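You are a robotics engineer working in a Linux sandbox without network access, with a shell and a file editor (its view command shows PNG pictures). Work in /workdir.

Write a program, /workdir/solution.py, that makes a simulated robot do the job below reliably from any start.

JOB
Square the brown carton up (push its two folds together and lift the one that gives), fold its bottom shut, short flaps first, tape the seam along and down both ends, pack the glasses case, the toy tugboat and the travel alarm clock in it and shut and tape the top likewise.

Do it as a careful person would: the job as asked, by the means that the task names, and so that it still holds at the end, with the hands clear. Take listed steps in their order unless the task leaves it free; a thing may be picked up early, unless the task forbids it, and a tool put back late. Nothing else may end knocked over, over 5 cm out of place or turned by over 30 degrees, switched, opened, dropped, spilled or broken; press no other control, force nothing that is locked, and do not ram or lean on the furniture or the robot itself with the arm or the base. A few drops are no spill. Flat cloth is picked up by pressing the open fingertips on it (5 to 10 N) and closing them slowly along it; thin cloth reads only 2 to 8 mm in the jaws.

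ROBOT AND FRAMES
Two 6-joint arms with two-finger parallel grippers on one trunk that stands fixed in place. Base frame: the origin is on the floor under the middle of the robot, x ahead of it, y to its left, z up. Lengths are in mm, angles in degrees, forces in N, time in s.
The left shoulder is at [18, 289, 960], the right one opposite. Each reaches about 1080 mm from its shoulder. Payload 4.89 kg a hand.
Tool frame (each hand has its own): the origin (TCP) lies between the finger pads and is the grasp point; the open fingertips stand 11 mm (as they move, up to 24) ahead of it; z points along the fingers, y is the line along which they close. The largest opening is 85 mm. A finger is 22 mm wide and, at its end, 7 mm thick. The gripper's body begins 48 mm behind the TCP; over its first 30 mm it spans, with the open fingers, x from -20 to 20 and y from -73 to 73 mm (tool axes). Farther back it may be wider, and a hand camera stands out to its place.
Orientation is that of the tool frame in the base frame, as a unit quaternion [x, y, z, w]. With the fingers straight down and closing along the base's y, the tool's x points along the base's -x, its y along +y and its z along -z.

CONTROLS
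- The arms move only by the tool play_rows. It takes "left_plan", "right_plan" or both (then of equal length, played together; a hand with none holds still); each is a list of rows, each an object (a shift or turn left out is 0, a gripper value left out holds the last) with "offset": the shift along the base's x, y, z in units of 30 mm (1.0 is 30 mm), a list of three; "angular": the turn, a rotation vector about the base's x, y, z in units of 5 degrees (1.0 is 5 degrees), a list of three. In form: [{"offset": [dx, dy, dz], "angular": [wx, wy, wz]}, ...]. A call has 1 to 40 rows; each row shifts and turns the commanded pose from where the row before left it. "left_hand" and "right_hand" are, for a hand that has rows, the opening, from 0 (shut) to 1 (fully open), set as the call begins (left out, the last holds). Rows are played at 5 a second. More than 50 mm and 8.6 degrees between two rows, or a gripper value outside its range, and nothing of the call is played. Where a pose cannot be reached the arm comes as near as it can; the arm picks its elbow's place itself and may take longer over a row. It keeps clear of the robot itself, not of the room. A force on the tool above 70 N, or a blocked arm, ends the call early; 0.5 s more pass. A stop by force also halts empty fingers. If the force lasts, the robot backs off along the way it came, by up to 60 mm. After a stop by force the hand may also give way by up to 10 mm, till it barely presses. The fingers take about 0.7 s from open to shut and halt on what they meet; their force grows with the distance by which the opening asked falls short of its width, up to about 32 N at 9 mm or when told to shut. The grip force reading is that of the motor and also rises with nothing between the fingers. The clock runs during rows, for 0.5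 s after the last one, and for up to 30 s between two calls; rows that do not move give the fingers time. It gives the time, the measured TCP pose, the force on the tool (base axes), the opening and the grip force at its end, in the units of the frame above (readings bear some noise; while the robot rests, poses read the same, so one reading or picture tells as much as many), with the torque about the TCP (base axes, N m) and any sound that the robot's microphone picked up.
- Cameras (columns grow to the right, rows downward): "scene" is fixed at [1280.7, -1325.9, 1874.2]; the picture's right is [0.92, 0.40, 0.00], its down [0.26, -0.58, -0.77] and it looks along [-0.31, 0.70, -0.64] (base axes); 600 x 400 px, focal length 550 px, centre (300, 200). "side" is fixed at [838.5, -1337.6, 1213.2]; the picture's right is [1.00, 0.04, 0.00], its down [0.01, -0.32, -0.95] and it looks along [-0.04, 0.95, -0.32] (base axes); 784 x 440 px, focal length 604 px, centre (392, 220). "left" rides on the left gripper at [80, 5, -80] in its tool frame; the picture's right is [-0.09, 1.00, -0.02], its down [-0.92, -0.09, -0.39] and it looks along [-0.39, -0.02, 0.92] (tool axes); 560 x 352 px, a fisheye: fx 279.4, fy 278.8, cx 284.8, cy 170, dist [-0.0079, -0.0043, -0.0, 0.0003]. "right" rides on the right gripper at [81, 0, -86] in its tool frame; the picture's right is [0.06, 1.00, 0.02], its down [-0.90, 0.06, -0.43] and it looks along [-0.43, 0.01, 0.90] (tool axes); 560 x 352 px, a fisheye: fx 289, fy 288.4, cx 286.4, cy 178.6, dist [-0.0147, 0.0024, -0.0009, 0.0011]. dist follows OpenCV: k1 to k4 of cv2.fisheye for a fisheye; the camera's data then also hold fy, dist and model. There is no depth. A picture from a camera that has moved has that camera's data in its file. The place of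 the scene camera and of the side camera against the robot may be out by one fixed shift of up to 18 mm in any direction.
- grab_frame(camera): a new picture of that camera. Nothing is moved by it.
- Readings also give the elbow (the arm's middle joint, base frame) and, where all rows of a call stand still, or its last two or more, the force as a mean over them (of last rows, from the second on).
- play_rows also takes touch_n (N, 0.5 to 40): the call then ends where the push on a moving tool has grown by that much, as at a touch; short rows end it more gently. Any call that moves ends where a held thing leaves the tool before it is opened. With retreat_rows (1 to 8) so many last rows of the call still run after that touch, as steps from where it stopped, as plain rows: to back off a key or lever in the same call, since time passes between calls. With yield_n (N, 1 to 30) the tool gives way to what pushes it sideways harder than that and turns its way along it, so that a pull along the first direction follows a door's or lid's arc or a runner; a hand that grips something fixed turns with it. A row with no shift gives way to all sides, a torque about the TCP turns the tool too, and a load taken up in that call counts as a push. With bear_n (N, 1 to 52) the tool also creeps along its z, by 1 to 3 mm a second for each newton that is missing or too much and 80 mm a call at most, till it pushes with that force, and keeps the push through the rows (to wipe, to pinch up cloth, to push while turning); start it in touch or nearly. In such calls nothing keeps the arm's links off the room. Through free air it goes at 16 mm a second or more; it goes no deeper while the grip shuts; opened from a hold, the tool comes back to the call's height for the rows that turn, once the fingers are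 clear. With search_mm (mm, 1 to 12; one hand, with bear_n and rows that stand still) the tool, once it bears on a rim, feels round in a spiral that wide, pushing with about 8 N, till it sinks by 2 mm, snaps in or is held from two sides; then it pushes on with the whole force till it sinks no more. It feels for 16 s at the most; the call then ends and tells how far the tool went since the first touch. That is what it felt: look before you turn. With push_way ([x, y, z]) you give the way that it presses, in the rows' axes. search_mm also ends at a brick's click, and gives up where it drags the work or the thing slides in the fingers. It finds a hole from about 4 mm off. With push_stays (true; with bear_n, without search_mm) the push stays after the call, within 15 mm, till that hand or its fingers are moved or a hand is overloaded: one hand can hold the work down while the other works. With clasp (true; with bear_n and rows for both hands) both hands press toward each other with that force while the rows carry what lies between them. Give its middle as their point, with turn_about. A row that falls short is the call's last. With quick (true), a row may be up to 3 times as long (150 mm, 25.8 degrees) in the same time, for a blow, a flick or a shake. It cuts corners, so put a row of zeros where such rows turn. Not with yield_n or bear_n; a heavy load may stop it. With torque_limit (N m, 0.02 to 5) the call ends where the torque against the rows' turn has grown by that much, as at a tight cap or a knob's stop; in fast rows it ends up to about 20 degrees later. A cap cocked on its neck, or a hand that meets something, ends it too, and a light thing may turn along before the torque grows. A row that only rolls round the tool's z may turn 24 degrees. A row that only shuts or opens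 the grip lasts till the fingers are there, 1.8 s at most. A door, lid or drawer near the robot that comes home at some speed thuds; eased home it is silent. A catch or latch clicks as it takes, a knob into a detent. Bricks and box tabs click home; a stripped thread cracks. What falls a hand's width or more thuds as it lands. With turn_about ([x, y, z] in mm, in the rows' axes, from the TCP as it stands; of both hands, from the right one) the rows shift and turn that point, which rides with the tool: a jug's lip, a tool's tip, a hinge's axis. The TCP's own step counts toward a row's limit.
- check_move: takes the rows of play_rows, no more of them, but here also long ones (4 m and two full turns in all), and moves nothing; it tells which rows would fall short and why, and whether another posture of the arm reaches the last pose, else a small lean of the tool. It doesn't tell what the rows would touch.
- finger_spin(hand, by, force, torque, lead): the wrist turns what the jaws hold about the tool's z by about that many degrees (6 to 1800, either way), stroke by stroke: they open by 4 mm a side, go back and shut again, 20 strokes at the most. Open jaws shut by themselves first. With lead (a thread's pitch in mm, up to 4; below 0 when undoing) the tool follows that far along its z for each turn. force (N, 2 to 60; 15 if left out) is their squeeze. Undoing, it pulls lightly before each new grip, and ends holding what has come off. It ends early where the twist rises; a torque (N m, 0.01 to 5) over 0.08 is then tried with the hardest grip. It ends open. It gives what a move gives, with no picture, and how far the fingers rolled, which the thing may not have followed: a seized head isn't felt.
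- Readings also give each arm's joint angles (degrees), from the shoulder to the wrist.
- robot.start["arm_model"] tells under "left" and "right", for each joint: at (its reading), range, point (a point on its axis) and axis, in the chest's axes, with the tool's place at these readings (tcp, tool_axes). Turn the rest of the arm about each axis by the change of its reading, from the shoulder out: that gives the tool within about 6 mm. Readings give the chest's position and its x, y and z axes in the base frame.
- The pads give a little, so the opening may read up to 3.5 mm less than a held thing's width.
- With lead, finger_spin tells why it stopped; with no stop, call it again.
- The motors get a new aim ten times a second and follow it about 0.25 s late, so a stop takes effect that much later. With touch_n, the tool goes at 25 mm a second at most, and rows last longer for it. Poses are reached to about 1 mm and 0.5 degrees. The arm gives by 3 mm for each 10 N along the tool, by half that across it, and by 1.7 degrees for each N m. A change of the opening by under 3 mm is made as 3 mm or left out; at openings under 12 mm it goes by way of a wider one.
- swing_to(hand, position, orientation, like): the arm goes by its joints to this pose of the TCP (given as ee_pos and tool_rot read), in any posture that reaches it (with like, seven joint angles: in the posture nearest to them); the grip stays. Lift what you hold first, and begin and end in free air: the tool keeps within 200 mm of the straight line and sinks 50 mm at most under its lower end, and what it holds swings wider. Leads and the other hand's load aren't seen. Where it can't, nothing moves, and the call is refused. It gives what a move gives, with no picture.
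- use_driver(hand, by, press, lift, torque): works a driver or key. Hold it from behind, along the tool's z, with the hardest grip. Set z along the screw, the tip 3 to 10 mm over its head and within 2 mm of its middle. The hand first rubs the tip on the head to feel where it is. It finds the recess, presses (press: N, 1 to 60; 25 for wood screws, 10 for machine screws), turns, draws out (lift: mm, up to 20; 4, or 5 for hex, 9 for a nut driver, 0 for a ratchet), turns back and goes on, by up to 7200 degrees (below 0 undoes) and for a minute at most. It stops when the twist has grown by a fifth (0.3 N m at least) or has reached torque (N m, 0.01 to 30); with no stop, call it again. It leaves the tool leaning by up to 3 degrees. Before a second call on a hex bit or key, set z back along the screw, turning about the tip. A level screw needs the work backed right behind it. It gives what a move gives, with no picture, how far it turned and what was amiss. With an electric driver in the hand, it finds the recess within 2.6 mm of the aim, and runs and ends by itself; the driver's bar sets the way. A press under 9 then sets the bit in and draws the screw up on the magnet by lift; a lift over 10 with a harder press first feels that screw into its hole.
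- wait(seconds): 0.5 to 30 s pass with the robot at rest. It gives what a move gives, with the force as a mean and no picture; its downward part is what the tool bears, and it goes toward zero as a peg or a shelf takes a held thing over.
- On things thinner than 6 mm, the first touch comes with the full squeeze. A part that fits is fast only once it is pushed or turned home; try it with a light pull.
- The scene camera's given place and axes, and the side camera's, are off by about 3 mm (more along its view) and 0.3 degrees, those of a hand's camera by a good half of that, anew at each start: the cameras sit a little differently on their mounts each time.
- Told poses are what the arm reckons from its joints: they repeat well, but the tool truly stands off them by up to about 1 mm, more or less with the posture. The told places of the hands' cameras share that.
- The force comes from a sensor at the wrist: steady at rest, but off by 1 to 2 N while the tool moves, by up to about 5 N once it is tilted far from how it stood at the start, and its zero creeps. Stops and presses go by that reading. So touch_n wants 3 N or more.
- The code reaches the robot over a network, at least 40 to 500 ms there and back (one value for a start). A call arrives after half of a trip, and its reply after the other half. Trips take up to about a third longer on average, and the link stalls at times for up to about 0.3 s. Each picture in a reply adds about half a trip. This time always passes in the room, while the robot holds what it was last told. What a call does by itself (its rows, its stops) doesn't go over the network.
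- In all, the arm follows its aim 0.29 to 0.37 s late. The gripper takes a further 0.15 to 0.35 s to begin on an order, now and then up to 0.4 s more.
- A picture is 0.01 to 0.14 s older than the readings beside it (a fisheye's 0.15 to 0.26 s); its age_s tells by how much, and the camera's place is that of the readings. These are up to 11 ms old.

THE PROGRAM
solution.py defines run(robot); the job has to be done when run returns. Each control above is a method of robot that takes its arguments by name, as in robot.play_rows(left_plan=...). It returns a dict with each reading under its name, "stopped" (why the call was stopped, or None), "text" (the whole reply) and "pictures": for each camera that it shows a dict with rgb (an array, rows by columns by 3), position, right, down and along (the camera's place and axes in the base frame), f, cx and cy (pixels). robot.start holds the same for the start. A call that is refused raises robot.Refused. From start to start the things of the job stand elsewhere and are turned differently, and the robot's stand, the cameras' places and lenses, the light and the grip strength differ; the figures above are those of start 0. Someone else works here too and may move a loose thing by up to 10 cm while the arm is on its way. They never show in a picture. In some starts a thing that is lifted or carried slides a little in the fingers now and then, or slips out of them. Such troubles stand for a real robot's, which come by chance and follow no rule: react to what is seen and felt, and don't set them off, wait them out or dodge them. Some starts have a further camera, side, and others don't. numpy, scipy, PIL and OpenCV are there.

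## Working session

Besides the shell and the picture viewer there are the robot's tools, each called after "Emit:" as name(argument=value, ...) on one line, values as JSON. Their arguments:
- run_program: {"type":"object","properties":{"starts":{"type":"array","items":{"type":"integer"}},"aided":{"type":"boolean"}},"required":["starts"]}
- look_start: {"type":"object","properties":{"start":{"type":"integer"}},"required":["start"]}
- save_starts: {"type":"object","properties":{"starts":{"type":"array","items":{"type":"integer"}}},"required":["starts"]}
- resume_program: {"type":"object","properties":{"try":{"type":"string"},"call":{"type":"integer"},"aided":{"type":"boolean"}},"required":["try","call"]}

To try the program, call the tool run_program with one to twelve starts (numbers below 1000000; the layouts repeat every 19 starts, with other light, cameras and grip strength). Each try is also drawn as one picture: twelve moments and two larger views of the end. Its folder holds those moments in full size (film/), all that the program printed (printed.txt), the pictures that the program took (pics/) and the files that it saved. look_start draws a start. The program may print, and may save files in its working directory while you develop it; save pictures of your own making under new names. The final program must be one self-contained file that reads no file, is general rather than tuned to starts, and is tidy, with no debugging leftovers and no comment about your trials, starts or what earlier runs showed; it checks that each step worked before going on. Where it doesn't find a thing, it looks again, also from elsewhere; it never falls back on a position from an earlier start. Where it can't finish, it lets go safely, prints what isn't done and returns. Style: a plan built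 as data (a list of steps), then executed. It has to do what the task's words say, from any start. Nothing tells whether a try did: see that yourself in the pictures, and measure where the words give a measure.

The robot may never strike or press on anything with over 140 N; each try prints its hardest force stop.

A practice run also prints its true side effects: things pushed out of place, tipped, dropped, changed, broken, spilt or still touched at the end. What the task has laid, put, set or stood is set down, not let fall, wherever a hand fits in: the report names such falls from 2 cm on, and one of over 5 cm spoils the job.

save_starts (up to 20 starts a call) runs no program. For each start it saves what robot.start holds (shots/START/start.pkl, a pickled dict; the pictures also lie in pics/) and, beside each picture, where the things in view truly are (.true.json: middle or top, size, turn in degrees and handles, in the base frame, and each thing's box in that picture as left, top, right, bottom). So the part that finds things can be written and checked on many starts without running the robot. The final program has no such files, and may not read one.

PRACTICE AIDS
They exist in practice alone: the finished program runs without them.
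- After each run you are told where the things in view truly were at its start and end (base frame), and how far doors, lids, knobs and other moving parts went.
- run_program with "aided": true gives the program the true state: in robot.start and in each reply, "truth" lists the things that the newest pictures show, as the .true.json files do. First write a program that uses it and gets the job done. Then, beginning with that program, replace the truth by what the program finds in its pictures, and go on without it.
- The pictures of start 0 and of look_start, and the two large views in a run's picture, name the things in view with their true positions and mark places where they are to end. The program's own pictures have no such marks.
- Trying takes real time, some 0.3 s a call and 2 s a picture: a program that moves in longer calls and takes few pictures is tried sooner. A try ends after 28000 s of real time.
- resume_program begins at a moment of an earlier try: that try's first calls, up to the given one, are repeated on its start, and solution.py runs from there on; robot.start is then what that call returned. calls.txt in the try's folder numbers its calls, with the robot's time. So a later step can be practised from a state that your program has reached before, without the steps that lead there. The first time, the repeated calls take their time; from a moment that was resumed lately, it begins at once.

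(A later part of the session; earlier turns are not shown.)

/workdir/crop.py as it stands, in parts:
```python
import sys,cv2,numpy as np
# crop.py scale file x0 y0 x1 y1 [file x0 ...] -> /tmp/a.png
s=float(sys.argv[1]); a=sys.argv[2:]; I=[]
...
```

Emit:
run_program(starts=[95,96,97,98,99,100,101,103,104], aided=true)

```text
start 95: the program ran to its end; ended at 32 s after 17 calls; force stops 0; side effects: none; picture: runs/035_start95/film.png
truly, at the start (base frame, mm): brown carton middle [750.0, -207.0, 719.0], turned -55.0 degrees; glasses case middle [637.0, 164.0, 733.0], turned 80.0 degrees; brown carton inside top [715.0, -231.0, 796.0], turned -55.0 degrees; toy tugboat middle [767.0, 121.0, 739.0], turned 20.0 degrees; travel alarm clock middle [500.0, -62.0, 744.0], turned -84.0 degrees; brown carton front bottom flap middle [679.0, -256.0, 719.0], turned to 0.0 degrees (shut 90.0, open 0.0); brown carton left bottom flap middle [662.0, -225.0, 725.0], turned to 0.0 degrees (shut 90.0, open 0.0); brown carton back bottom flap middle [764.0, -380.0, 728.0], turned to 0.0 degrees (shut 90.0, open 0.0); brown carton right bottom flap middle [788.0, -406.0, 722.0], turned to -0.0 degrees (shut 90.0, open 0.0); brown carton left wall middle [730.0, -178.0, 725.0], turned to 2.0 degrees (shut 90.0, open 0.0); brown carton back wall middle [835.0, -330.0, 728.0], turned to 178.0 degrees (shut 90.0, open 0.0); brown carton right wall middle [855.0, -359.0, 722.0], turned to 2.0 degrees (shut 90.0, open 0.0); brown carton left top flap middle [798.0, -131.0, 725.0], turned to 0.0 degrees (shut 90.0, open 0.0)
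truly, at the end (base frame, mm): brown carton middle [750.0, -207.0, 719.0], turned -55.0 degrees; glasses case middle [637.0, 164.0, 733.0], turned 80.0 degrees; brown carton inside top [715.0, -231.0, 796.0], turned -55.0 degrees; toy tugboat middle [767.0, 121.0, 739.0], turned 20.0 degrees; travel alarm clock middle [500.0, -62.0, 744.0], turned -84.0 degrees
truly, parts that move: brown carton front bottom flap turns from 90 (shut) to 0 (open) degrees: 0 at the start, 0 to 0 on the way, 0 at the end; brown carton left bottom flap turns from 90 (shut) to 0 (open) degrees: 0 at the start, 0 to 0 on the way, 0 at the end; brown carton back bottom flap turns from 90 (shut) to 0 (open) degrees: 0 at the start, 0 to 0 on the way, 0 at the end; brown carton right bottom flap turns from 90 (shut) to 0 (open) degrees: -0 at the start, -0 to -0 on the way, -0 at the end; brown carton left wall turns from 90 (shut) to 0 (open) degrees: 2 at the start, 2 to 2 on the way, 2 at the end; brown carton back wall turns from 90 (shut) to 0 (open) degrees: 178 at the start, 178 to 178 on the way, 178 at the end; brown carton right wall turns from 90 (shut) to 0 (open) degrees: 2 at the start, 2 to 2 on the way, 2 at the end; brown carton left top flap turns from 90 (shut) to 0 (open) degrees: 0 at the start, 0 to 0 on the way, 0 at the end

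start 96: the program ran to its end; ended at 38 s after 17 calls; force stops 0; side effects: none; picture: runs/035_start96/film.png
truly, at the start (base frame, mm): brown carton middle [782.0, -193.0, 716.0], turned -75.0 degrees; glasses case middle [774.0, 12.0, 731.0], turned -25.0 degrees; brown carton inside top [741.0, -204.0, 793.0], turned -75.0 degrees; toy tugboat middle [642.0, -58.0, 737.0], turned -11.0 degrees; travel alarm clock middle [547.0, -171.0, 742.0], turned 148.0 degrees; brown carton back bottom flap middle [738.0, -360.0, 725.0], turned to 0.0 degrees (shut 90.0, open 0.0); brown carton right bottom flap middle [751.0, -393.0, 719.0], turned to -0.0 degrees (shut 90.0, open 0.0); brown carton back wall middle [821.0, -338.0, 725.0], turned to 178.0 degrees (shut 90.0, open 0.0); brown carton right wall middle [830.0, -372.0, 719.0], turned to 2.0 degrees (shut 90.0, open 0.0); brown carton front bottom flap middle [699.0, -215.0, 716.0], turned to 0.0 degrees (shut 90.0, open 0.0); brown carton left bottom flap middle [693.0, -181.0, 723.0], turned to 0.0 degrees (shut 90.0, open 0.0); brown carton back top flap middle [904.0, -315.0, 725.0], turned to 0.0 degrees (shut 90.0, open 0.0); brown carton right top flap middle [910.0, -350.0, 719.0], turned to -0.0 degrees (shut 90.0, open 0.0); brown carton left wall middle [773.0, -159.0, 723.0], turned to 2.0 degrees (shut 90.0, open 0.0); brown carton front top flap middle [866.0, -171.0, 716.0], turned to 0.0 degrees (shut 90.0, open 0.0)
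truly, at the end (base frame, mm): brown carton middle [782.0, -193.0, 716.0], turned -75.0 degrees; glasses case middle [774.0, 12.0, 731.0], turned -25.0 degrees; brown carton inside top [741.0, -204.0, 793.0], turned -75.0 degrees; toy tugboat middle [642.0, -58.0, 737.0], turned -11.0 degrees; travel alarm clock middle [547.0, -171.0, 742.0], turned 148.0 degrees
truly, parts that move: brown carton back bottom flap turns from 90 (shut) to 0 (open) degrees: 0 at the start, 0 to 0 on the way, 0 at the end; brown carton right bottom flap turns from 90 (shut) to 0 (open) degrees: -0 at the start, -0 to -0 on the way, -0 at the end; brown carton back wall turns from 90 (shut) to 0 (open) degrees: 178 at the start, 178 to 178 on the way, 178 at the end; brown carton right wall turns from 90 (shut) to 0 (open) degrees: 2 at the start, 2 to 2 on the way, 2 at the end; brown carton front bottom flap turns from 90 (shut) to 0 (open) degrees: 0 at the start, 0 to 0 on the way, 0 at the end; brown carton left bottom flap turns from 90 (shut) to 0 (open) degrees: 0 at the start, 0 to 0 on the way, 0 at the end; brown carton back top flap turns from 90 (shut) to 0 (open) degrees: 0 at the start, 0 to 0 on the way, 0 at the end; brown carton right top flap turns from 90 (shut) to 0 (open) degrees: -0 at the start, -0 to -0 on the way, -0 at the end

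start 97: the program ran to its end; ended at 38 s after 17 calls; force stops 0; side effects: none; picture: runs/035_start97/film.png
truly, at the start (base frame, mm): brown carton middle [727.0, -274.0, 718.0], turned -43.0 degrees; glasses case middle [604.0, 59.0, 732.0], turned -69.0 degrees; brown carton inside top [699.0, -305.0, 795.0], turned -43.0 degrees; toy tugboat middle [489.0, -136.0, 738.0], turned -24.0 degrees; travel alarm clock middle [775.0, -44.0, 743.0], turned -7.0 degrees; brown carton left bottom flap middle [645.0, -311.0, 725.0], turned to 0.0 degrees (shut 90.0, open 0.0); brown carton front bottom flap middle [669.0, -338.0, 718.0], turned to 0.0 degrees (shut 90.0, open 0.0); brown carton back bottom flap middle [779.0, -440.0, 727.0], turned to 0.0 degrees (shut 90.0, open 0.0); brown carton left wall middle [701.0, -251.0, 725.0], turned to 2.0 degrees (shut 90.0, open 0.0); brown carton left top flap middle [757.0, -190.0, 725.0], turned to 0.0 degrees (shut 90.0, open 0.0); brown carton right bottom flap middle [807.0, -461.0, 721.0], turned to -0.0 degrees (shut 90.0, open 0.0); brown carton front top flap middle [786.0, -211.0, 718.0], turned to 0.0 degrees (shut 90.0, open 0.0); brown carton back wall middle [837.0, -376.0, 727.0], turned to 178.0 degrees (shut 90.0, open 0.0); brown carton right wall middle [863.0, -400.0, 721.0], turned to 2.0 degrees (shut 90.0, open 0.0)
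truly, at the end (base frame, mm): brown carton middle [727.0, -274.0, 718.0], turned -43.0 degrees; glasses case middle [604.0, 59.0, 732.0], turned -69.0 degrees; brown carton inside top [699.0, -305.0, 795.0], turned -43.0 degrees; toy tugboat middle [489.0, -136.0, 738.0], turned -24.0 degrees; travel alarm clock middle [775.0, -44.0, 743.0], turned -7.0 degrees
truly, parts that move: brown carton left bottom flap turns from 90 (shut) to 0 (open) degrees: 0 at the start, 0 to 0 on the way, 0 at the end; brown carton front bottom flap turns from 90 (shut) to 0 (open) degrees: 0 at the start, 0 to 0 on the way, 0 at the end; brown carton back bottom flap turns from 90 (shut) to 0 (open) degrees: 0 at the start, 0 to 0 on the way, 0 at the end; brown carton left wall turns from 90 (shut) to 0 (open) degrees: 2 at the start, 2 to 2 on the way, 2 at the end; brown carton left top flap turns from 90 (shut) to 0 (open) degrees: 0 at the start, 0 to 0 on the way, 0 at the end; brown carton right bottom flap turns from 90 (shut) to 0 (open) degrees: -0 at the start, -0 to -0 on the way, -0 at the end; brown carton front top flap turns from 90 (shut) to 0 (open) degrees: 0 at the start, 0 to 0 on the way, 0 at the end; brown carton back wall turns from 90 (shut) to 0 (open) degrees: 178 at the start, 178 to 178 on the way, 178 at the end

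start 98: the program ran to its end; ended at 35 s after 17 calls; force stops 0; side effects: none; picture: runs/035_start98/film.png
truly, at the start (base frame, mm): brown carton middle [846.0, -347.0, 715.0], turned -61.0 degrees; glasses case middle [855.0, -114.0, 729.0], turned 55.0 degrees; brown carton inside top [809.0, -367.0, 791.0], turned -61.0 degrees; toy tugboat middle [682.0, -221.0, 735.0], turned 66.0 degrees; travel alarm clock middle [609.0, -111.0, 740.0], turned -102.0 degrees
truly, at the end (base frame, mm): brown carton middle [846.0, -347.0, 715.0], turned -61.0 degrees; glasses case middle [855.0, -114.0, 729.0], turned 55.0 degrees; brown carton inside top [809.0, -367.0, 791.0], turned -61.0 degrees; toy tugboat middle [682.0, -221.0, 735.0], turned 66.0 degrees; travel alarm clock middle [609.0, -111.0, 740.0], turned -102.0 degrees
truly, parts that move: brown carton back bottom flap turns from 90 (shut) to 0 (open) degrees: 0 at the start, 0 to 0 on the way, 0 at the end; brown carton back wall turns from 90 (shut) to 0 (open) degrees: 178 at the start, 178 to 178 on the way, 178 at the end; brown carton right bottom flap turns from 90 (shut) to 0 (open) degrees: -0 at the start, -0 to -0 on the way, -0 at the end; brown carton front bottom flap turns from 90 (shut) to 0 (open) degrees: 0 at the start, 0 to 0 on the way, 0 at the end; brown carton right wall turns from 90 (shut) to 0 (open) degrees: 2 at the start, 2 to 2 on the way, 2 at the end; brown carton left bottom flap turns from 90 (shut) to 0 (open) degrees: 0 at the start, 0 to 0 on the way, 0 at the end; brown carton left wall turns from 90 (shut) to 0 (open) degrees: 2 at the start, 2 to 2 on the way, 2 at the end; brown carton back top flap turns from 90 (shut) to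 0 (open) degrees: 0 at the start, 0 to 0 on the way, 0 at the end

start 99: the program ran to its end; ended at 35 s after 17 calls; force stops 0; side effects: none; picture: runs/035_start99/film.png
truly, at the start (base frame, mm): brown carton middle [577.0, -6.0, 718.0], turned -94.0 degrees; glasses case middle [895.0, 138.0, 732.0], turned -50.0 degrees; brown carton inside top [535.0, -3.0, 794.0], turned -94.0 degrees; toy tugboat middle [861.0, 45.0, 738.0], turned 64.0 degrees; travel alarm clock middle [800.0, 132.0, 743.0], turned -133.0 degrees; leaflet middle [807.0, -292.0, 848.0], turned -126.0 degrees; brown carton back top flap middle [652.0, -161.0, 727.0], turned to 0.0 degrees (shut 90.0, open 0.0); brown carton back wall middle [566.0, -155.0, 727.0], turned to 178.0 degrees (shut 90.0, open 0.0); brown carton back bottom flap middle [480.0, -149.0, 727.0], turned to 0.0 degrees (shut 90.0, open 0.0); brown carton front top flap middle [663.0, -12.0, 718.0], turned to 0.0 degrees (shut 90.0, open 0.0); brown carton left top flap middle [661.0, 23.0, 724.0], turned to 0.0 degrees (shut 90.0, open 0.0); red tape gun middle [358.0, -361.0, 745.0], turned -52.0 degrees; brown carton left wall middle [579.0, 29.0, 724.0], turned to 2.0 degrees (shut 90.0, open 0.0); brown carton front bottom flap middle [490.0, 0.0, 718.0], turned to 0.0 degrees (shut 90.0, open 0.0)
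truly, at the end (base frame, mm): brown carton middle [577.0, -6.0, 718.0], turned -94.0 degrees; glasses case middle [895.0, 138.0, 732.0], turned -50.0 degrees; brown carton inside top [535.0, -3.0, 794.0], turned -94.0 degrees; toy tugboat middle [861.0, 45.0, 738.0], turned 64.0 degrees; travel alarm clock middle [800.0, 132.0, 743.0], turned -133.0 degrees
truly, parts that move: brown carton back top flap turns from 90 (shut) to 0 (open) degrees: 0 at the start, 0 to 0 on the way, 0 at the end; brown carton back wall turns from 90 (shut) to 0 (open) degrees: 178 at the start, 178 to 178 on the way, 178 at the end; brown carton back bottom flap turns from 90 (shut) to 0 (open) degrees: 0 at the start, 0 to 0 on the way, 0 at the end; brown carton front top flap turns from 90 (shut) to 0 (open) degrees: 0 at the start, 0 to 0 on the way, 0 at the end; brown carton left top flap turns from 90 (shut) to 0 (open) degrees: 0 at the start, 0 to 0 on the way, 0 at the end; brown carton left wall turns from 90 (shut) to 0 (open) degrees: 2 at the start, 2 to 2 on the way, 2 at the end; brown carton front bottom flap turns from 90 (shut) to 0 (open) degrees: 0 at the start, 0 to 0 on the way, 0 at the end; brown carton left bottom flap turns from 90 (shut) to 0 (open) degrees: 0 at the start, 0 to 0 on the way, 0 at the end

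start 100: the program ran to its end; ended at 33 s after 17 calls; force stops 0; side effects: none; picture: runs/035_start100/film.png
truly, at the start (base frame, mm): brown carton middle [765.0, -326.0, 722.0], turned -45.0 degrees; glasses case middle [689.0, 46.0, 736.0], turned 155.0 degrees; brown carton inside top [735.0, -356.0, 799.0], turned -45.0 degrees; toy tugboat middle [511.0, -53.0, 742.0], turned 53.0 degrees; travel alarm clock middle [576.0, -163.0, 747.0], turned 131.0 degrees; brown carton left bottom flap middle [682.0, -360.0, 728.0], turned to 0.0 degrees (shut 90.0, open 0.0); brown carton front bottom flap middle [704.0, -387.0, 722.0], turned to 0.0 degrees (shut 90.0, open 0.0); brown carton left wall middle [740.0, -301.0, 728.0], turned to 2.0 degrees (shut 90.0, open 0.0); brown carton left top flap middle [798.0, -243.0, 728.0], turned to 0.0 degrees (shut 90.0, open 0.0); brown carton back bottom flap middle [811.0, -493.0, 731.0], turned to 0.0 degrees (shut 90.0, open 0.0); brown carton front top flap middle [826.0, -265.0, 722.0], turned to 0.0 degrees (shut 90.0, open 0.0); brown carton right bottom flap middle [839.0, -515.0, 724.0], turned to -0.0 degrees (shut 90.0, open 0.0); brown carton back wall middle [872.0, -431.0, 731.0], turned to 178.0 degrees (shut 90.0, open 0.0)
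truly, at the end (base frame, mm): brown carton middle [765.0, -326.0, 722.0], turned -45.0 degrees; glasses case middle [689.0, 46.0, 736.0], turned 155.0 degrees; brown carton inside top [735.0, -356.0, 799.0], turned -45.0 degrees; toy tugboat middle [511.0, -53.0, 742.0], turned 53.0 degrees; travel alarm clock middle [576.0, -163.0, 747.0], turned 131.0 degrees
truly, parts that move: brown carton left bottom flap turns from 90 (shut) to 0 (open) degrees: 0 at the start, 0 to 0 on the way, 0 at the end; brown carton front bottom flap turns from 90 (shut) to 0 (open) degrees: 0 at the start, 0 to 0 on the way, 0 at the end; brown carton left wall turns from 90 (shut) to 0 (open) degrees: 2 at the start, 2 to 2 on the way, 2 at the end; brown carton left top flap turns from 90 (shut) to 0 (open) degrees: 0 at the start, 0 to 0 on the way, 0 at the end; brown carton back bottom flap turns from 90 (shut) to 0 (open) degrees: 0 at the start, 0 to 0 on the way, 0 at the end; brown carton front top flap turns from 90 (shut) to 0 (open) degrees: 0 at the start, 0 to 0 on the way, 0 at the end; brown carton right bottom flap turns from 90 (shut) to 0 (open) degrees: -0 at the start, -0 to -0 on the way, -0 at the end; brown carton back wall turns from 90 (shut) to 0 (open) degrees: 178 at the start, 178 to 178 on the way, 178 at the end

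start 101: the program ran to its end; ended at 40 s after 17 calls; force stops 0; side effects: none; picture: runs/035_start101/film.png
truly, at the start (base frame, mm): brown carton middle [768.0, -248.0, 712.0], turned -34.0 degrees; glasses case middle [659.0, 38.0, 726.0], turned 44.0 degrees; brown carton inside top [745.0, -283.0, 789.0], turned -34.0 degrees; toy tugboat middle [703.0, -63.0, 732.0], turned 179.0 degrees; travel alarm clock middle [539.0, -96.0, 737.0], turned -84.0 degrees; brown carton left bottom flap middle [693.0, -297.0, 718.0], turned to 0.0 degrees (shut 90.0, open 0.0); brown carton front bottom flap middle [720.0, -319.0, 712.0], turned to 0.0 degrees (shut 90.0, open 0.0); brown carton left wall middle [739.0, -228.0, 718.0], turned to 2.0 degrees (shut 90.0, open 0.0); brown carton back bottom flap middle [845.0, -403.0, 721.0], turned to 0.0 degrees (shut 90.0, open 0.0); brown carton right bottom flap middle [876.0, -419.0, 714.0], turned to -0.0 degrees (shut 90.0, open 0.0); brown carton back wall middle [893.0, -331.0, 721.0], turned to 178.0 degrees (shut 90.0, open 0.0); brown carton left top flap middle [785.0, -160.0, 718.0], turned to 0.0 degrees (shut 90.0, open 0.0); brown carton front top flap middle [816.0, -176.0, 712.0], turned to 0.0 degrees (shut 90.0, open 0.0)
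truly, at the end (base frame, mm): brown carton middle [768.0, -248.0, 712.0], turned -34.0 degrees; glasses case middle [659.0, 38.0, 726.0], turned 44.0 degrees; brown carton inside top [745.0, -283.0, 789.0], turned -34.0 degrees; toy tugboat middle [703.0, -63.0, 732.0], turned 179.0 degrees; travel alarm clock middle [539.0, -96.0, 737.0], turned -84.0 degrees
truly, parts that move: brown carton left bottom flap turns from 90 (shut) to 0 (open) degrees: 0 at the start, 0 to 0 on the way, 0 at the end; brown carton front bottom flap turns from 90 (shut) to 0 (open) degrees: 0 at the start, 0 to 0 on the way, 0 at the end; brown carton left wall turns from 90 (shut) to 0 (open) degrees: 2 at the start, 2 to 2 on the way, 2 at the end; brown carton back bottom flap turns from 90 (shut) to 0 (open) degrees: 0 at the start, 0 to 0 on the way, 0 at the end; brown carton right bottom flap turns from 90 (shut) to 0 (open) degrees: -0 at the start, -0 to -0 on the way, -0 at the end; brown carton back wall turns from 90 (shut) to 0 (open) degrees: 178 at the start, 178 to 178 on the way, 178 at the end; brown carton left top flap turns from 90 (shut) to 0 (open) degrees: 0 at the start, 0 to 0 on the way, 0 at the end; brown carton front top flap turns from 90 (shut) to 0 (open) degrees: 0 at the start, 0 to 0 on the way, 0 at the end

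start 103: the program ran to its end; ended at 35 s after 17 calls; force stops 0; side effects: none; picture: runs/035_start103/film.png
truly, at the start (base frame, mm): brown carton middle [840.0, -325.0, 718.0], turned -56.0 degrees; glasses case middle [692.0, -242.0, 733.0], turned -129.0 degrees; brown carton inside top [805.0, -349.0, 795.0], turned -56.0 degrees; toy tugboat middle [720.0, -53.0, 739.0], turned 131.0 degrees; travel alarm clock middle [843.0, -151.0, 744.0], turned 12.0 degrees; brown carton left bottom flap middle [752.0, -342.0, 725.0], turned to 0.0 degrees (shut 90.0, open 0.0); brown carton front bottom flap middle [769.0, -374.0, 718.0], turned to 0.0 degrees (shut 90.0, open 0.0); brown carton back bottom flap middle [853.0, -498.0, 727.0], turned to 0.0 degrees (shut 90.0, open 0.0)
truly, at the end (base frame, mm): brown carton middle [840.0, -325.0, 718.0], turned -56.0 degrees; glasses case middle [692.0, -242.0, 733.0], turned -129.0 degrees; brown carton inside top [805.0, -349.0, 795.0], turned -56.0 degrees; toy tugboat middle [720.0, -53.0, 739.0], turned 131.0 degrees; travel alarm clock middle [843.0, -151.0, 744.0], turned 12.0 degrees
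truly, parts that move: brown carton left bottom flap turns from 90 (shut) to 0 (open) degrees: 0 at the start, 0 to 0 on the way, 0 at the end; brown carton front bottom flap turns from 90 (shut) to 0 (open) degrees: 0 at the start, 0 to 0 on the way, 0 at the end; brown carton back bottom flap turns from 90 (shut) to 0 (open) degrees: 0 at the start, 0 to 0 on the way, 0 at the end; brown carton left wall turns from 90 (shut) to 0 (open) degrees: 2 at the start, 2 to 2 on the way, 2 at the end; brown carton left top flap turns from 90 (shut) to 0 (open) degrees: 0 at the start, 0 to 0 on the way, 0 at the end; brown carton back wall turns from 90 (shut) to 0 (open) degrees: 178 at the start, 178 to 178 on the way, 178 at the end; brown carton front top flap turns from 90 (shut) to 0 (open) degrees: 0 at the start, 0 to 0 on the way, 0 at the end; brown carton back top flap turns from 90 (shut) to 0 (open) degrees: 0 at the start, 0 to 0 on the way, 0 at the end

start 104: the program ran to its end; ended at 32 s after 17 calls; force stops 0; side effects: none; picture: runs/035_start104/film.png
truly, at the start (base frame, mm): brown carton middle [725.0, -188.0, 713.0], turned -17.0 degrees; glasses case middle [758.0, 84.0, 727.0], turned -45.0 degrees; brown carton inside top [712.0, -228.0, 790.0], turned -17.0 degrees; toy tugboat middle [643.0, 39.0, 733.0], turned 132.0 degrees; travel alarm clock middle [588.0, -27.0, 738.0], turned 1.0 degrees; brown carton left top flap middle [716.0, -99.0, 720.0], turned to 0.0 degrees (shut 90.0, open 0.0); brown carton left bottom flap middle [667.0, -256.0, 720.0], turned to 0.0 degrees (shut 90.0, open 0.0); brown carton front bottom flap middle [699.0, -270.0, 713.0], turned to 0.0 degrees (shut 90.0, open 0.0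); brown carton front top flap middle [751.0, -105.0, 713.0], turned to 0.0 degrees (shut 90.0, open 0.0); brown carton back bottom flap middle [842.0, -315.0, 722.0], turned to 0.0 degrees (shut 90.0, open 0.0); brown carton left wall middle [692.0, -177.0, 720.0], turned to 2.0 degrees (shut 90.0, open 0.0); brown carton right bottom flap middle [877.0, -322.0, 716.0], turned to -0.0 degrees (shut 90.0, open 0.0)
truly, at the end (base frame, mm): brown carton middle [725.0, -188.0, 713.0], turned -17.0 degrees; glasses case middle [758.0, 84.0, 727.0], turned -45.0 degrees; brown carton inside top [712.0, -228.0, 790.0], turned -17.0 degrees; toy tugboat middle [643.0, 39.0, 733.0], turned 132.0 degrees; travel alarm clock middle [588.0, -27.0, 738.0], turned 1.0 degrees
truly, parts that move: brown carton left top flap turns from 90 (shut) to 0 (open) degrees: 0 at the start, 0 to 0 on the way, 0 at the end; brown carton left bottom flap turns from 90 (shut) to 0 (open) degrees: 0 at the start, 0 to 0 on the way, 0 at the end; brown carton front bottom flap turns from 90 (shut) to 0 (open) degrees: 0 at the start, 0 to 0 on the way, 0 at the end; brown carton front top flap turns from 90 (shut) to 0 (open) degrees: 0 at the start, 0 to 0 on the way, 0 at the end; brown carton back bottom flap turns from 90 (shut) to 0 (open) degrees: 0 at the start, 0 to 0 on the way, 0 at the end; brown carton left wall turns from 90 (shut) to 0 (open) degrees: 2 at the start, 2 to 2 on the way, 2 at the end; brown carton right bottom flap turns from 90 (shut) to 0 (open) degrees: -0 at the start, -0 to -0 on the way, -0 at the end; brown carton back wall turns from 90 (shut) to 0 (open) degrees: 178 at the start, 178 to 178 on the way, 178 at the end
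```

```bash
cd /workdir && for n in 95 96 97 98 99 100 101 103 104; do cp runs/035_start$n/views.pkl data/$n.pkl; done
```

```text
(no output)
```

Emit:
run_program(starts=[105,106,107,108,109,110,111,112,113], aided=true)

```text
start 105: the program ran to its end; ended at 43 s after 17 calls; force stops 0; side effects: none; picture: runs/036_start105/film.png
truly, at the start (base frame, mm): brown carton middle [806.0, -244.0, 719.0], turned -24.0 degrees; glasses case middle [734.0, 91.0, 734.0], turned 164.0 degrees; brown carton inside top [789.0, -283.0, 796.0], turned -24.0 degrees; toy tugboat middle [560.0, -31.0, 740.0], turned -27.0 degrees; travel alarm clock middle [640.0, -160.0, 745.0], turned 4.0 degrees; brown carton left bottom flap middle [740.0, -305.0, 726.0], turned to 0.0 degrees (shut 90.0, open 0.0); brown carton front bottom flap middle [771.0, -323.0, 719.0], turned to 0.0 degrees (shut 90.0, open 0.0); brown carton left wall middle [774.0, -230.0, 726.0], turned to 2.0 degrees (shut 90.0, open 0.0); brown carton left top flap middle [807.0, -155.0, 726.0], turned to 0.0 degrees (shut 90.0, open 0.0)
truly, at the end (base frame, mm): brown carton middle [806.0, -244.0, 719.0], turned -24.0 degrees; glasses case middle [734.0, 91.0, 734.0], turned 164.0 degrees; brown carton inside top [789.0, -283.0, 796.0], turned -24.0 degrees; toy tugboat middle [560.0, -31.0, 740.0], turned -27.0 degrees; travel alarm clock middle [640.0, -160.0, 745.0], turned 4.0 degrees
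truly, parts that move: brown carton left bottom flap turns from 90 (shut) to 0 (open) degrees: 0 at the start, 0 to 0 on the way, 0 at the end; brown carton front bottom flap turns from 90 (shut) to 0 (open) degrees: 0 at the start, 0 to 0 on the way, 0 at the end; brown carton left wall turns from 90 (shut) to 0 (open) degrees: 2 at the start, 2 to 2 on the way, 2 at the end; brown carton left top flap turns from 90 (shut) to 0 (open) degrees: 0 at the start, 0 to 0 on the way, 0 at the end; brown carton back bottom flap turns from 90 (shut) to 0 (open) degrees: 0 at the start, 0 to 0 on the way, 0 at the end; brown carton back wall turns from 90 (shut) to 0 (open) degrees: 178 at the start, 178 to 178 on the way, 178 at the end; brown carton right bottom flap turns from 90 (shut) to 0 (open) degrees: -0 at the start, -0 to -0 on the way, -0 at the end; brown carton right wall turns from 90 (shut) to 0 (open) degrees: 2 at the start, 2 to 2 on the way, 2 at the end

start 106: the program ran to its end; ended at 34 s after 17 calls; force stops 0; side effects: none; picture: runs/036_start106/film.png
truly, at the start (base frame, mm): brown carton middle [698.0, 188.0, 721.0], turned -12.0 degrees; glasses case middle [437.0, -26.0, 735.0], turned -9.0 degrees; brown carton inside top [689.0, 147.0, 798.0], turned -12.0 degrees; toy tugboat middle [475.0, 148.0, 741.0], turned 106.0 degrees; travel alarm clock middle [593.0, -22.0, 746.0], turned 133.0 degrees; brown carton left bottom flap middle [647.0, 114.0, 728.0], turned to 0.0 degrees (shut 90.0, open 0.0); brown carton front bottom flap middle [680.0, 103.0, 721.0], turned to 0.0 degrees (shut 90.0, open 0.0); brown carton left top flap middle [681.0, 276.0, 728.0], turned to 0.0 degrees (shut 90.0, open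 0.0); leaflet middle [785.0, 485.0, 852.0], turned -3.0 degrees; brown carton front top flap middle [716.0, 272.0, 721.0], turned to 0.0 degrees (shut 90.0, open 0.0); brown carton left wall middle [664.0, 195.0, 728.0], turned to 2.0 degrees (shut 90.0, open 0.0); brown carton back bottom flap middle [827.0, 72.0, 730.0], turned to 0.0 degrees (shut 90.0, open 0.0); brown carton right bottom flap middle [862.0, 69.0, 724.0], turned to -0.0 degrees (shut 90.0, open 0.0)
truly, at the end (base frame, mm): glasses case middle [437.0, -26.0, 735.0], turned -9.0 degrees; brown carton inside top [689.0, 147.0, 798.0], turned -12.0 degrees; toy tugboat middle [475.0, 148.0, 741.0], turned 106.0 degrees; travel alarm clock middle [593.0, -22.0, 746.0], turned 133.0 degrees
truly, parts that move: brown carton left bottom flap turns from 90 (shut) to 0 (open) degrees: 0 at the start, 0 to 0 on the way, 0 at the end; brown carton front bottom flap turns from 90 (shut) to 0 (open) degrees: 0 at the start, 0 to 0 on the way, 0 at the end; brown carton left top flap turns from 90 (shut) to 0 (open) degrees: 0 at the start, 0 to 0 on the way, 0 at the end; brown carton front top flap turns from 90 (shut) to 0 (open) degrees: 0 at the start, 0 to 0 on the way, 0 at the end; brown carton left wall turns from 90 (shut) to 0 (open) degrees: 2 at the start, 2 to 2 on the way, 2 at the end; brown carton back bottom flap turns from 90 (shut) to 0 (open) degrees: 0 at the start, 0 to 0 on the way, 0 at the end; brown carton right bottom flap turns from 90 (shut) to 0 (open) degrees: -0 at the start, -0 to -0 on the way, -0 at the end; brown carton back wall turns from 90 (shut) to 0 (open) degrees: 178 at the start, 178 to 178 on the way, 178 at the end

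start 107: the program ran to its end; ended at 37 s after 17 calls; force stops 0; side effects: none; picture: runs/036_start107/film.png
truly, at the start (base frame, mm): brown carton middle [790.0, -383.0, 720.0], turned -73.0 degrees; glasses case middle [725.0, -138.0, 734.0], turned 63.0 degrees; brown carton inside top [750.0, -396.0, 796.0], turned -73.0 degrees; toy tugboat middle [748.0, 46.0, 740.0], turned -45.0 degrees; travel alarm clock middle [617.0, -247.0, 745.0], turned 178.0 degrees; brown carton left bottom flap middle [701.0, -375.0, 726.0], turned to 0.0 degrees (shut 90.0, open 0.0); brown carton front bottom flap middle [708.0, -409.0, 720.0], turned to 0.0 degrees (shut 90.0, open 0.0); brown carton back bottom flap middle [753.0, -552.0, 729.0], turned to 0.0 degrees (shut 90.0, open 0.0); brown carton left wall middle [780.0, -350.0, 726.0], turned to 2.0 degrees (shut 90.0, open 0.0); brown carton right bottom flap middle [767.0, -585.0, 722.0], turned to -0.0 degrees (shut 90.0, open 0.0)
truly, at the end (base frame, mm): brown carton middle [790.0, -383.0, 720.0], turned -73.0 degrees; glasses case middle [725.0, -138.0, 734.0], turned 63.0 degrees; brown carton inside top [750.0, -396.0, 796.0], turned -73.0 degrees; toy tugboat middle [748.0, 46.0, 740.0], turned -45.0 degrees; travel alarm clock middle [617.0, -247.0, 745.0], turned 178.0 degrees
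truly, parts that move: brown carton left bottom flap turns from 90 (shut) to 0 (open) degrees: 0 at the start, 0 to 0 on the way, 0 at the end; brown carton front bottom flap turns from 90 (shut) to 0 (open) degrees: 0 at the start, 0 to 0 on the way, 0 at the end; brown carton back bottom flap turns from 90 (shut) to 0 (open) degrees: 0 at the start, 0 to 0 on the way, 0 at the end; brown carton left wall turns from 90 (shut) to 0 (open) degrees: 2 at the start, 2 to 2 on the way, 2 at the end; brown carton right bottom flap turns from 90 (shut) to 0 (open) degrees: -0 at the start, -0 to -0 on the way, -0 at the end; brown carton back wall turns from 90 (shut) to 0 (open) degrees: 178 at the start, 178 to 178 on the way, 178 at the end; brown carton back top flap turns from 90 (shut) to 0 (open) degrees: 0 at the start, 0 to 0 on the way, 0 at the end; brown carton right wall turns from 90 (shut) to 0 (open) degrees: 2 at the start, 2 to 2 on the way, 2 at the end

start 108: the program ran to its end; ended at 29 s after 17 calls; force stops 0; side effects: none; picture: runs/036_start108/film.png
truly, at the start (base frame, mm): brown carton middle [509.0, -57.0, 713.0], turned -140.0 degrees; glasses case middle [855.0, 132.0, 728.0], turned -32.0 degrees; brown carton inside top [482.0, -25.0, 790.0], turned -140.0 degrees; toy tugboat middle [699.0, 25.0, 734.0], turned 158.0 degrees; travel alarm clock middle [763.0, -65.0, 739.0], turned -102.0 degrees; brown carton back top flap middle [450.0, -220.0, 722.0], turned to 0.0 degrees (shut 90.0, open 0.0); brown carton front top flap middle [565.0, -123.0, 713.0], turned to 0.0 degrees (shut 90.0, open 0.0); brown carton left top flap middle [589.0, -98.0, 720.0], turned to 0.0 degrees (shut 90.0, open 0.0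); brown carton right top flap middle [421.0, -240.0, 716.0], turned to -0.0 degrees (shut 90.0, open 0.0); brown carton back wall middle [395.0, -154.0, 722.0], turned to 178.0 degrees (shut 90.0, open 0.0); brown carton left wall middle [536.0, -35.0, 720.0], turned to 2.0 degrees (shut 90.0, open 0.0); brown carton right wall middle [368.0, -177.0, 716.0], turned to 2.0 degrees (shut 90.0, open 0.0); brown carton back bottom flap middle [339.0, -88.0, 722.0], turned to 0.0 degrees (shut 90.0, open 0.0); brown carton front bottom flap middle [453.0, 9.0, 713.0], turned to 0.0 degrees (shut 90.0, open 0.0); brown carton left bottom flap middle [483.0, 28.0, 720.0], turned to 0.0 degrees (shut 90.0, open 0.0); brown carton right bottom flap middle [315.0, -114.0, 716.0], turned to -0.0 degrees (shut 90.0, open 0.0)
truly, at the end (base frame, mm): brown carton middle [509.0, -57.0, 713.0], turned -140.0 degrees; glasses case middle [855.0, 132.0, 728.0], turned -32.0 degrees; brown carton inside top [482.0, -25.0, 790.0], turned -140.0 degrees; toy tugboat middle [699.0, 25.0, 734.0], turned 158.0 degrees; travel alarm clock middle [763.0, -65.0, 739.0], turned -102.0 degrees
truly, parts that move: brown carton back top flap turns from 90 (shut) to 0 (open) degrees: 0 at the start, 0 to 0 on the way, 0 at the end; brown carton front top flap turns from 90 (shut) to 0 (open) degrees: 0 at the start, 0 to 0 on the way, 0 at the end; brown carton left top flap turns from 90 (shut) to 0 (open) degrees: 0 at the start, 0 to 0 on the way, 0 at the end; brown carton right top flap turns from 90 (shut) to 0 (open) degrees: -0 at the start, -0 to -0 on the way, -0 at the end; brown carton back wall turns from 90 (shut) to 0 (open) degrees: 178 at the start, 178 to 178 on the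 way, 178 at the end; brown carton left wall turns from 90 (shut) to 0 (open) degrees: 2 at the start, 2 to 2 on the way, 2 at the end; brown carton right wall turns from 90 (shut) to 0 (open) degrees: 2 at the start, 2 to 2 on the way, 2 at the end; brown carton back bottom flap turns from 90 (shut) to 0 (open) degrees: 0 at the start, 0 to 0 on the way, 0 at the end

start 109: the program ran to its end; ended at 38 s after 17 calls; force stops 0; side effects: none; picture: runs/036_start109/film.png
truly, at the start (base frame, mm): brown carton middle [808.0, -401.0, 720.0], turned -27.0 degrees; glasses case middle [745.0, -108.0, 734.0], turned 168.0 degrees; brown carton inside top [789.0, -439.0, 797.0], turned -27.0 degrees; toy tugboat middle [597.0, -177.0, 740.0], turned 80.0 degrees; travel alarm clock middle [499.0, -120.0, 745.0], turned 47.0 degrees; brown carton left bottom flap middle [739.0, -459.0, 727.0], turned to 0.0 degrees (shut 90.0, open 0.0); brown carton left wall middle [776.0, -386.0, 727.0], turned to 2.0 degrees (shut 90.0, open 0.0); brown carton front bottom flap middle [769.0, -479.0, 720.0], turned to 0.0 degrees (shut 90.0, open 0.0); brown carton left top flap middle [813.0, -312.0, 727.0], turned to 0.0 degrees (shut 90.0, open 0.0); brown carton front top flap middle [846.0, -324.0, 720.0], turned to 0.0 degrees (shut 90.0, open 0.0)
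truly, at the end (base frame, mm): brown carton middle [808.0, -401.0, 720.0], turned -27.0 degrees; glasses case middle [745.0, -108.0, 734.0], turned 168.0 degrees; brown carton inside top [789.0, -439.0, 797.0], turned -27.0 degrees; toy tugboat middle [597.0, -177.0, 740.0], turned 80.0 degrees; travel alarm clock middle [499.0, -120.0, 745.0], turned 47.0 degrees
truly, parts that move: brown carton left bottom flap turns from 90 (shut) to 0 (open) degrees: 0 at the start, 0 to 0 on the way, 0 at the end; brown carton left wall turns from 90 (shut) to 0 (open) degrees: 2 at the start, 2 to 2 on the way, 2 at the end; brown carton front bottom flap turns from 90 (shut) to 0 (open) degrees: 0 at the start, 0 to 0 on the way, 0 at the end; brown carton left top flap turns from 90 (shut) to 0 (open) degrees: 0 at the start, 0 to 0 on the way, 0 at the end; brown carton front top flap turns from 90 (shut) to 0 (open) degrees: 0 at the start, 0 to 0 on the way, 0 at the end; brown carton back wall turns from 90 (shut) to 0 (open) degrees: 178 at the start, 178 to 178 on the way, 178 at the end; brown carton back top flap turns from 90 (shut) to 0 (open) degrees: 0 at the start, 0 to 0 on the way, 0 at the end; brown carton back bottom flap turns from 90 (shut) to 0 (open) degrees: 0 at the start, 0 to 0 on the way, 0 at the end

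start 110: the program ran to its end; ended at 36 s after 17 calls; force stops 0; side effects: none; picture: runs/036_start110/film.png
truly, at the start (base frame, mm): brown carton middle [883.0, 82.0, 731.0], turned 119.0 degrees; glasses case middle [603.0, 250.0, 745.0], turned -145.0 degrees; brown carton inside top [919.0, 102.0, 808.0], turned 119.0 degrees; toy tugboat middle [703.0, -50.0, 751.0], turned 24.0 degrees; travel alarm clock middle [614.0, 59.0, 756.0], turned -160.0 degrees; brown carton right top flap middle [721.0, 205.0, 734.0], turned to -0.0 degrees (shut 90.0, open 0.0); brown carton back top flap middle [735.0, 172.0, 740.0], turned to 0.0 degrees (shut 90.0, open 0.0); brown carton back wall middle [811.0, 213.0, 740.0], turned to 178.0 degrees (shut 90.0, open 0.0); leaflet middle [878.0, 473.0, 862.0], turned 1.0 degrees; brown carton right bottom flap middle [866.0, 284.0, 734.0], turned to -0.0 degrees (shut 90.0, open 0.0); brown carton back bottom flap middle [886.0, 255.0, 740.0], turned to 0.0 degrees (shut 90.0, open 0.0); brown carton left top flap middle [827.0, 12.0, 738.0], turned to 0.0 degrees (shut 90.0, open 0.0); brown carton front top flap middle [807.0, 41.0, 731.0], turned to 0.0 degrees (shut 90.0, open 0.0); brown carton left wall middle [899.0, 51.0, 738.0], turned to 2.0 degrees (shut 90.0, open 0.0)
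truly, at the end (base frame, mm): brown carton middle [883.0, 82.0, 731.0], turned 119.0 degrees; glasses case middle [603.0, 250.0, 745.0], turned -145.0 degrees; brown carton inside top [919.0, 102.0, 808.0], turned 119.0 degrees; toy tugboat middle [703.0, -50.0, 751.0], turned 24.0 degrees; travel alarm clock middle [614.0, 59.0, 756.0], turned -160.0 degrees
truly, parts that move: brown carton right top flap turns from 90 (shut) to 0 (open) degrees: -0 at the start, -0 to -0 on the way, -0 at the end; brown carton back top flap turns from 90 (shut) to 0 (open) degrees: 0 at the start, 0 to 0 on the way, 0 at the end; brown carton back wall turns from 90 (shut) to 0 (open) degrees: 178 at the start, 178 to 178 on the way, 178 at the end; brown carton right bottom flap turns from 90 (shut) to 0 (open) degrees: -0 at the start, -0 to -0 on the way, -0 at the end; brown carton back bottom flap turns from 90 (shut) to 0 (open) degrees: 0 at the start, 0 to 0 on the way, 0 at the end; brown carton left top flap turns from 90 (shut) to 0 (open) degrees: 0 at the start, 0 to 0 on the way, 0 at the end; brown carton front top flap turns from 90 (shut) to 0 (open) degrees: 0 at the start, 0 to 0 on the way, 0 at the end; brown carton left wall turns from 90 (shut) to 0 (open) degrees: 2 at the start, 2 to 2 on the way, 2 at the end

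start 111: the program ran to its end; ended at 47 s after 17 calls; force stops 0; side effects: none; picture: runs/036_start111/film.png
truly, at the start (base frame, mm): brown carton middle [850.0, -231.0, 720.0], turned -50.0 degrees; glasses case middle [557.0, -55.0, 734.0], turned -6.0 degrees; brown carton inside top [818.0, -258.0, 797.0], turned -50.0 degrees; toy tugboat middle [716.0, 57.0, 740.0], turned 29.0 degrees; travel alarm clock middle [824.0, -58.0, 745.0], turned -33.0 degrees; brown carton left bottom flap middle [764.0, -257.0, 727.0], turned to 0.0 degrees (shut 90.0, open 0.0); brown carton front bottom flap middle [783.0, -286.0, 720.0], turned to 0.0 degrees (shut 90.0, open 0.0)
truly, at the end (base frame, mm): brown carton middle [850.0, -231.0, 720.0], turned -50.0 degrees; glasses case middle [557.0, -55.0, 734.0], turned -6.0 degrees; brown carton inside top [818.0, -258.0, 797.0], turned -50.0 degrees; toy tugboat middle [716.0, 57.0, 740.0], turned 29.0 degrees; travel alarm clock middle [824.0, -58.0, 745.0], turned -33.0 degrees
truly, parts that move: brown carton left bottom flap turns from 90 (shut) to 0 (open) degrees: 0 at the start, 0 to 0 on the way, 0 at the end; brown carton front bottom flap turns from 90 (shut) to 0 (open) degrees: 0 at the start, 0 to 0 on the way, 0 at the end; brown carton back bottom flap turns from 90 (shut) to 0 (open) degrees: 0 at the start, 0 to 0 on the way, 0 at the end; brown carton right bottom flap turns from 90 (shut) to 0 (open) degrees: -0 at the start, -0 to -0 on the way, -0 at the end; brown carton back wall turns from 90 (shut) to 0 (open) degrees: 178 at the start, 178 to 178 on the way, 178 at the end; brown carton right wall turns from 90 (shut) to 0 (open) degrees: 2 at the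 start, 2 to 2 on the way, 2 at the end; brown carton back top flap turns from 90 (shut) to 0 (open) degrees: 0 at the start, 0 to 0 on the way, 0 at the end; brown carton left wall turns from 90 (shut) to 0 (open) degrees: 2 at the start, 2 to 2 on the way, 2 at the end

start 112: the program ran to its end; ended at 35 s after 17 calls; force stops 0; side effects: none; picture: runs/036_start112/film.png
truly, at the start (base frame, mm): brown carton middle [760.0, -193.0, 720.0], turned -21.0 degrees; glasses case middle [803.0, 134.0, 734.0], turned 161.0 degrees; brown carton inside top [745.0, -232.0, 797.0], turned -21.0 degrees; toy tugboat middle [617.0, 20.0, 740.0], turned -103.0 degrees; travel alarm clock middle [561.0, -97.0, 745.0], turned 88.0 degrees; brown carton left bottom flap middle [697.0, -257.0, 726.0], turned to 0.0 degrees (shut 90.0, open 0.0); brown carton front bottom flap middle [729.0, -274.0, 720.0], turned to 0.0 degrees (shut 90.0, open 0.0); brown carton left top flap middle [757.0, -104.0, 726.0], turned to 0.0 degrees (shut 90.0, open 0.0); brown carton left wall middle [727.0, -180.0, 726.0], turned to 2.0 degrees (shut 90.0, open 0.0)
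truly, at the end (base frame, mm): brown carton middle [760.0, -193.0, 720.0], turned -21.0 degrees; glasses case middle [803.0, 134.0, 734.0], turned 161.0 degrees; brown carton inside top [745.0, -232.0, 797.0], turned -21.0 degrees; toy tugboat middle [617.0, 20.0, 740.0], turned -103.0 degrees; travel alarm clock middle [561.0, -97.0, 745.0], turned 88.0 degrees
truly, parts that move: brown carton left bottom flap turns from 90 (shut) to 0 (open) degrees: 0 at the start, 0 to 0 on the way, 0 at the end; brown carton front bottom flap turns from 90 (shut) to 0 (open) degrees: 0 at the start, 0 to 0 on the way, 0 at the end; brown carton left top flap turns from 90 (shut) to 0 (open) degrees: 0 at the start, 0 to 0 on the way, 0 at the end; brown carton left wall turns from 90 (shut) to 0 (open) degrees: 2 at the start, 2 to 2 on the way, 2 at the end; brown carton back wall turns from 90 (shut) to 0 (open) degrees: 178 at the start, 178 to 178 on the way, 178 at the end; brown carton front top flap turns from 90 (shut) to 0 (open) degrees: 0 at the start, 0 to 0 on the way, 0 at the end; brown carton back top flap turns from 90 (shut) to 0 (open) degrees: 0 at the start, 0 to 0 on the way, 0 at the end; brown carton back bottom flap turns from 90 (shut) to 0 (open) degrees: 0 at the start, 0 to 0 on the way, 0 at the end

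start 113: the program ran to its end; ended at 43 s after 17 calls; force stops 0; side effects: none; picture: runs/036_start113/film.png
truly, at the start (base frame, mm): brown carton middle [791.0, -154.0, 723.0], turned 52.0 degrees; glasses case middle [620.0, -51.0, 737.0], turned 33.0 degrees; brown carton inside top [824.0, -180.0, 799.0], turned 52.0 degrees; toy tugboat middle [654.0, 72.0, 743.0], turned -126.0 degrees; travel alarm clock middle [557.0, -4.0, 748.0], turned 92.0 degrees; brown carton left bottom flap middle [834.0, -233.0, 729.0], turned to 0.0 degrees (shut 90.0, open 0.0); brown carton back top flap middle [816.0, 17.0, 732.0], turned to 0.0 degrees (shut 90.0, open 0.0); brown carton left wall middle [769.0, -182.0, 729.0], turned to 2.0 degrees (shut 90.0, open 0.0); brown carton front top flap middle [723.0, -101.0, 723.0], turned to 0.0 degrees (shut 90.0, open 0.0); brown carton left top flap middle [704.0, -131.0, 729.0], turned to 0.0 degrees (shut 90.0, open 0.0); brown carton right top flap middle [840.0, 42.0, 725.0], turned to -0.0 degrees (shut 90.0, open 0.0); brown carton front bottom flap middle [859.0, -207.0, 723.0], turned to 0.0 degrees (shut 90.0, open 0.0)
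truly, at the end (base frame, mm): brown carton middle [791.0, -154.0, 723.0], turned 52.0 degrees; glasses case middle [620.0, -51.0, 737.0], turned 33.0 degrees; brown carton inside top [824.0, -180.0, 799.0], turned 52.0 degrees; toy tugboat middle [654.0, 72.0, 743.0], turned -126.0 degrees; travel alarm clock middle [557.0, -4.0, 748.0], turned 92.0 degrees
truly, parts that move: brown carton left bottom flap turns from 90 (shut) to 0 (open) degrees: 0 at the start, 0 to 0 on the way, 0 at the end; brown carton back top flap turns from 90 (shut) to 0 (open) degrees: 0 at the start, 0 to 0 on the way, 0 at the end; brown carton left wall turns from 90 (shut) to 0 (open) degrees: 2 at the start, 2 to 2 on the way, 2 at the end; brown carton front top flap turns from 90 (shut) to 0 (open) degrees: 0 at the start, 0 to 0 on the way, 0 at the end; brown carton left top flap turns from 90 (shut) to 0 (open) degrees: 0 at the start, 0 to 0 on the way, 0 at the end; brown carton right top flap turns from 90 (shut) to 0 (open) degrees: -0 at the start, -0 to -0 on the way, -0 at the end; brown carton front bottom flap turns from 90 (shut) to 0 (open) degrees: 0 at the start, 0 to 0 on the way, 0 at the end; brown carton back wall turns from 90 (shut) to 0 (open) degrees: 178 at the start, 178 to 178 on the way, 178 at the end
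```

```bash
cd /workdir && for n in $(seq 105 113); do cp runs/036_start$n/views.pkl data/$n.pkl; done; cat > dev/data.py <<'E'
import pickle,glob,os
def load(n): return pickle.load(open('/workdir/data/%d.pkl'%n,'rb'))
def truth_of(D):
    T={}
    for d in D:
        t=d[3]; t=t.get('things',t) if isinstance(t,dict) else t
        T.update({x['name']:x for x in t or []})
    return T
NS=sorted([7]+[n for n in range(95,114) if n!=102],key=lambda n:n%19)
E
python3 - <<'E'
import sys; sys.path.insert(0,'dev')
from data import *; import cv2,numpy as np
I=[]
for n in NS:
    D=load(n); d=[d for d in D if d[0]=='ahead' and d[1]==('left' if n%19 in(11,15) else 'right')][0]
    im=cv2.resize(d[2]['rgb'][:,:,::-1],None,fx=0.7,fy=0.7,interpolation=cv2.INTER_AREA); cv2.putText(im,str(n%19),(3,16),0,0.6,(0,255,255),2); I.append(im)
I.append(0*I[0]); cv2.imwrite('/tmp/a.png',np.vstack([np.hstack(I[k:k+4]) for k in range(0,20,4)]))
E
```

```text
(no output)
```

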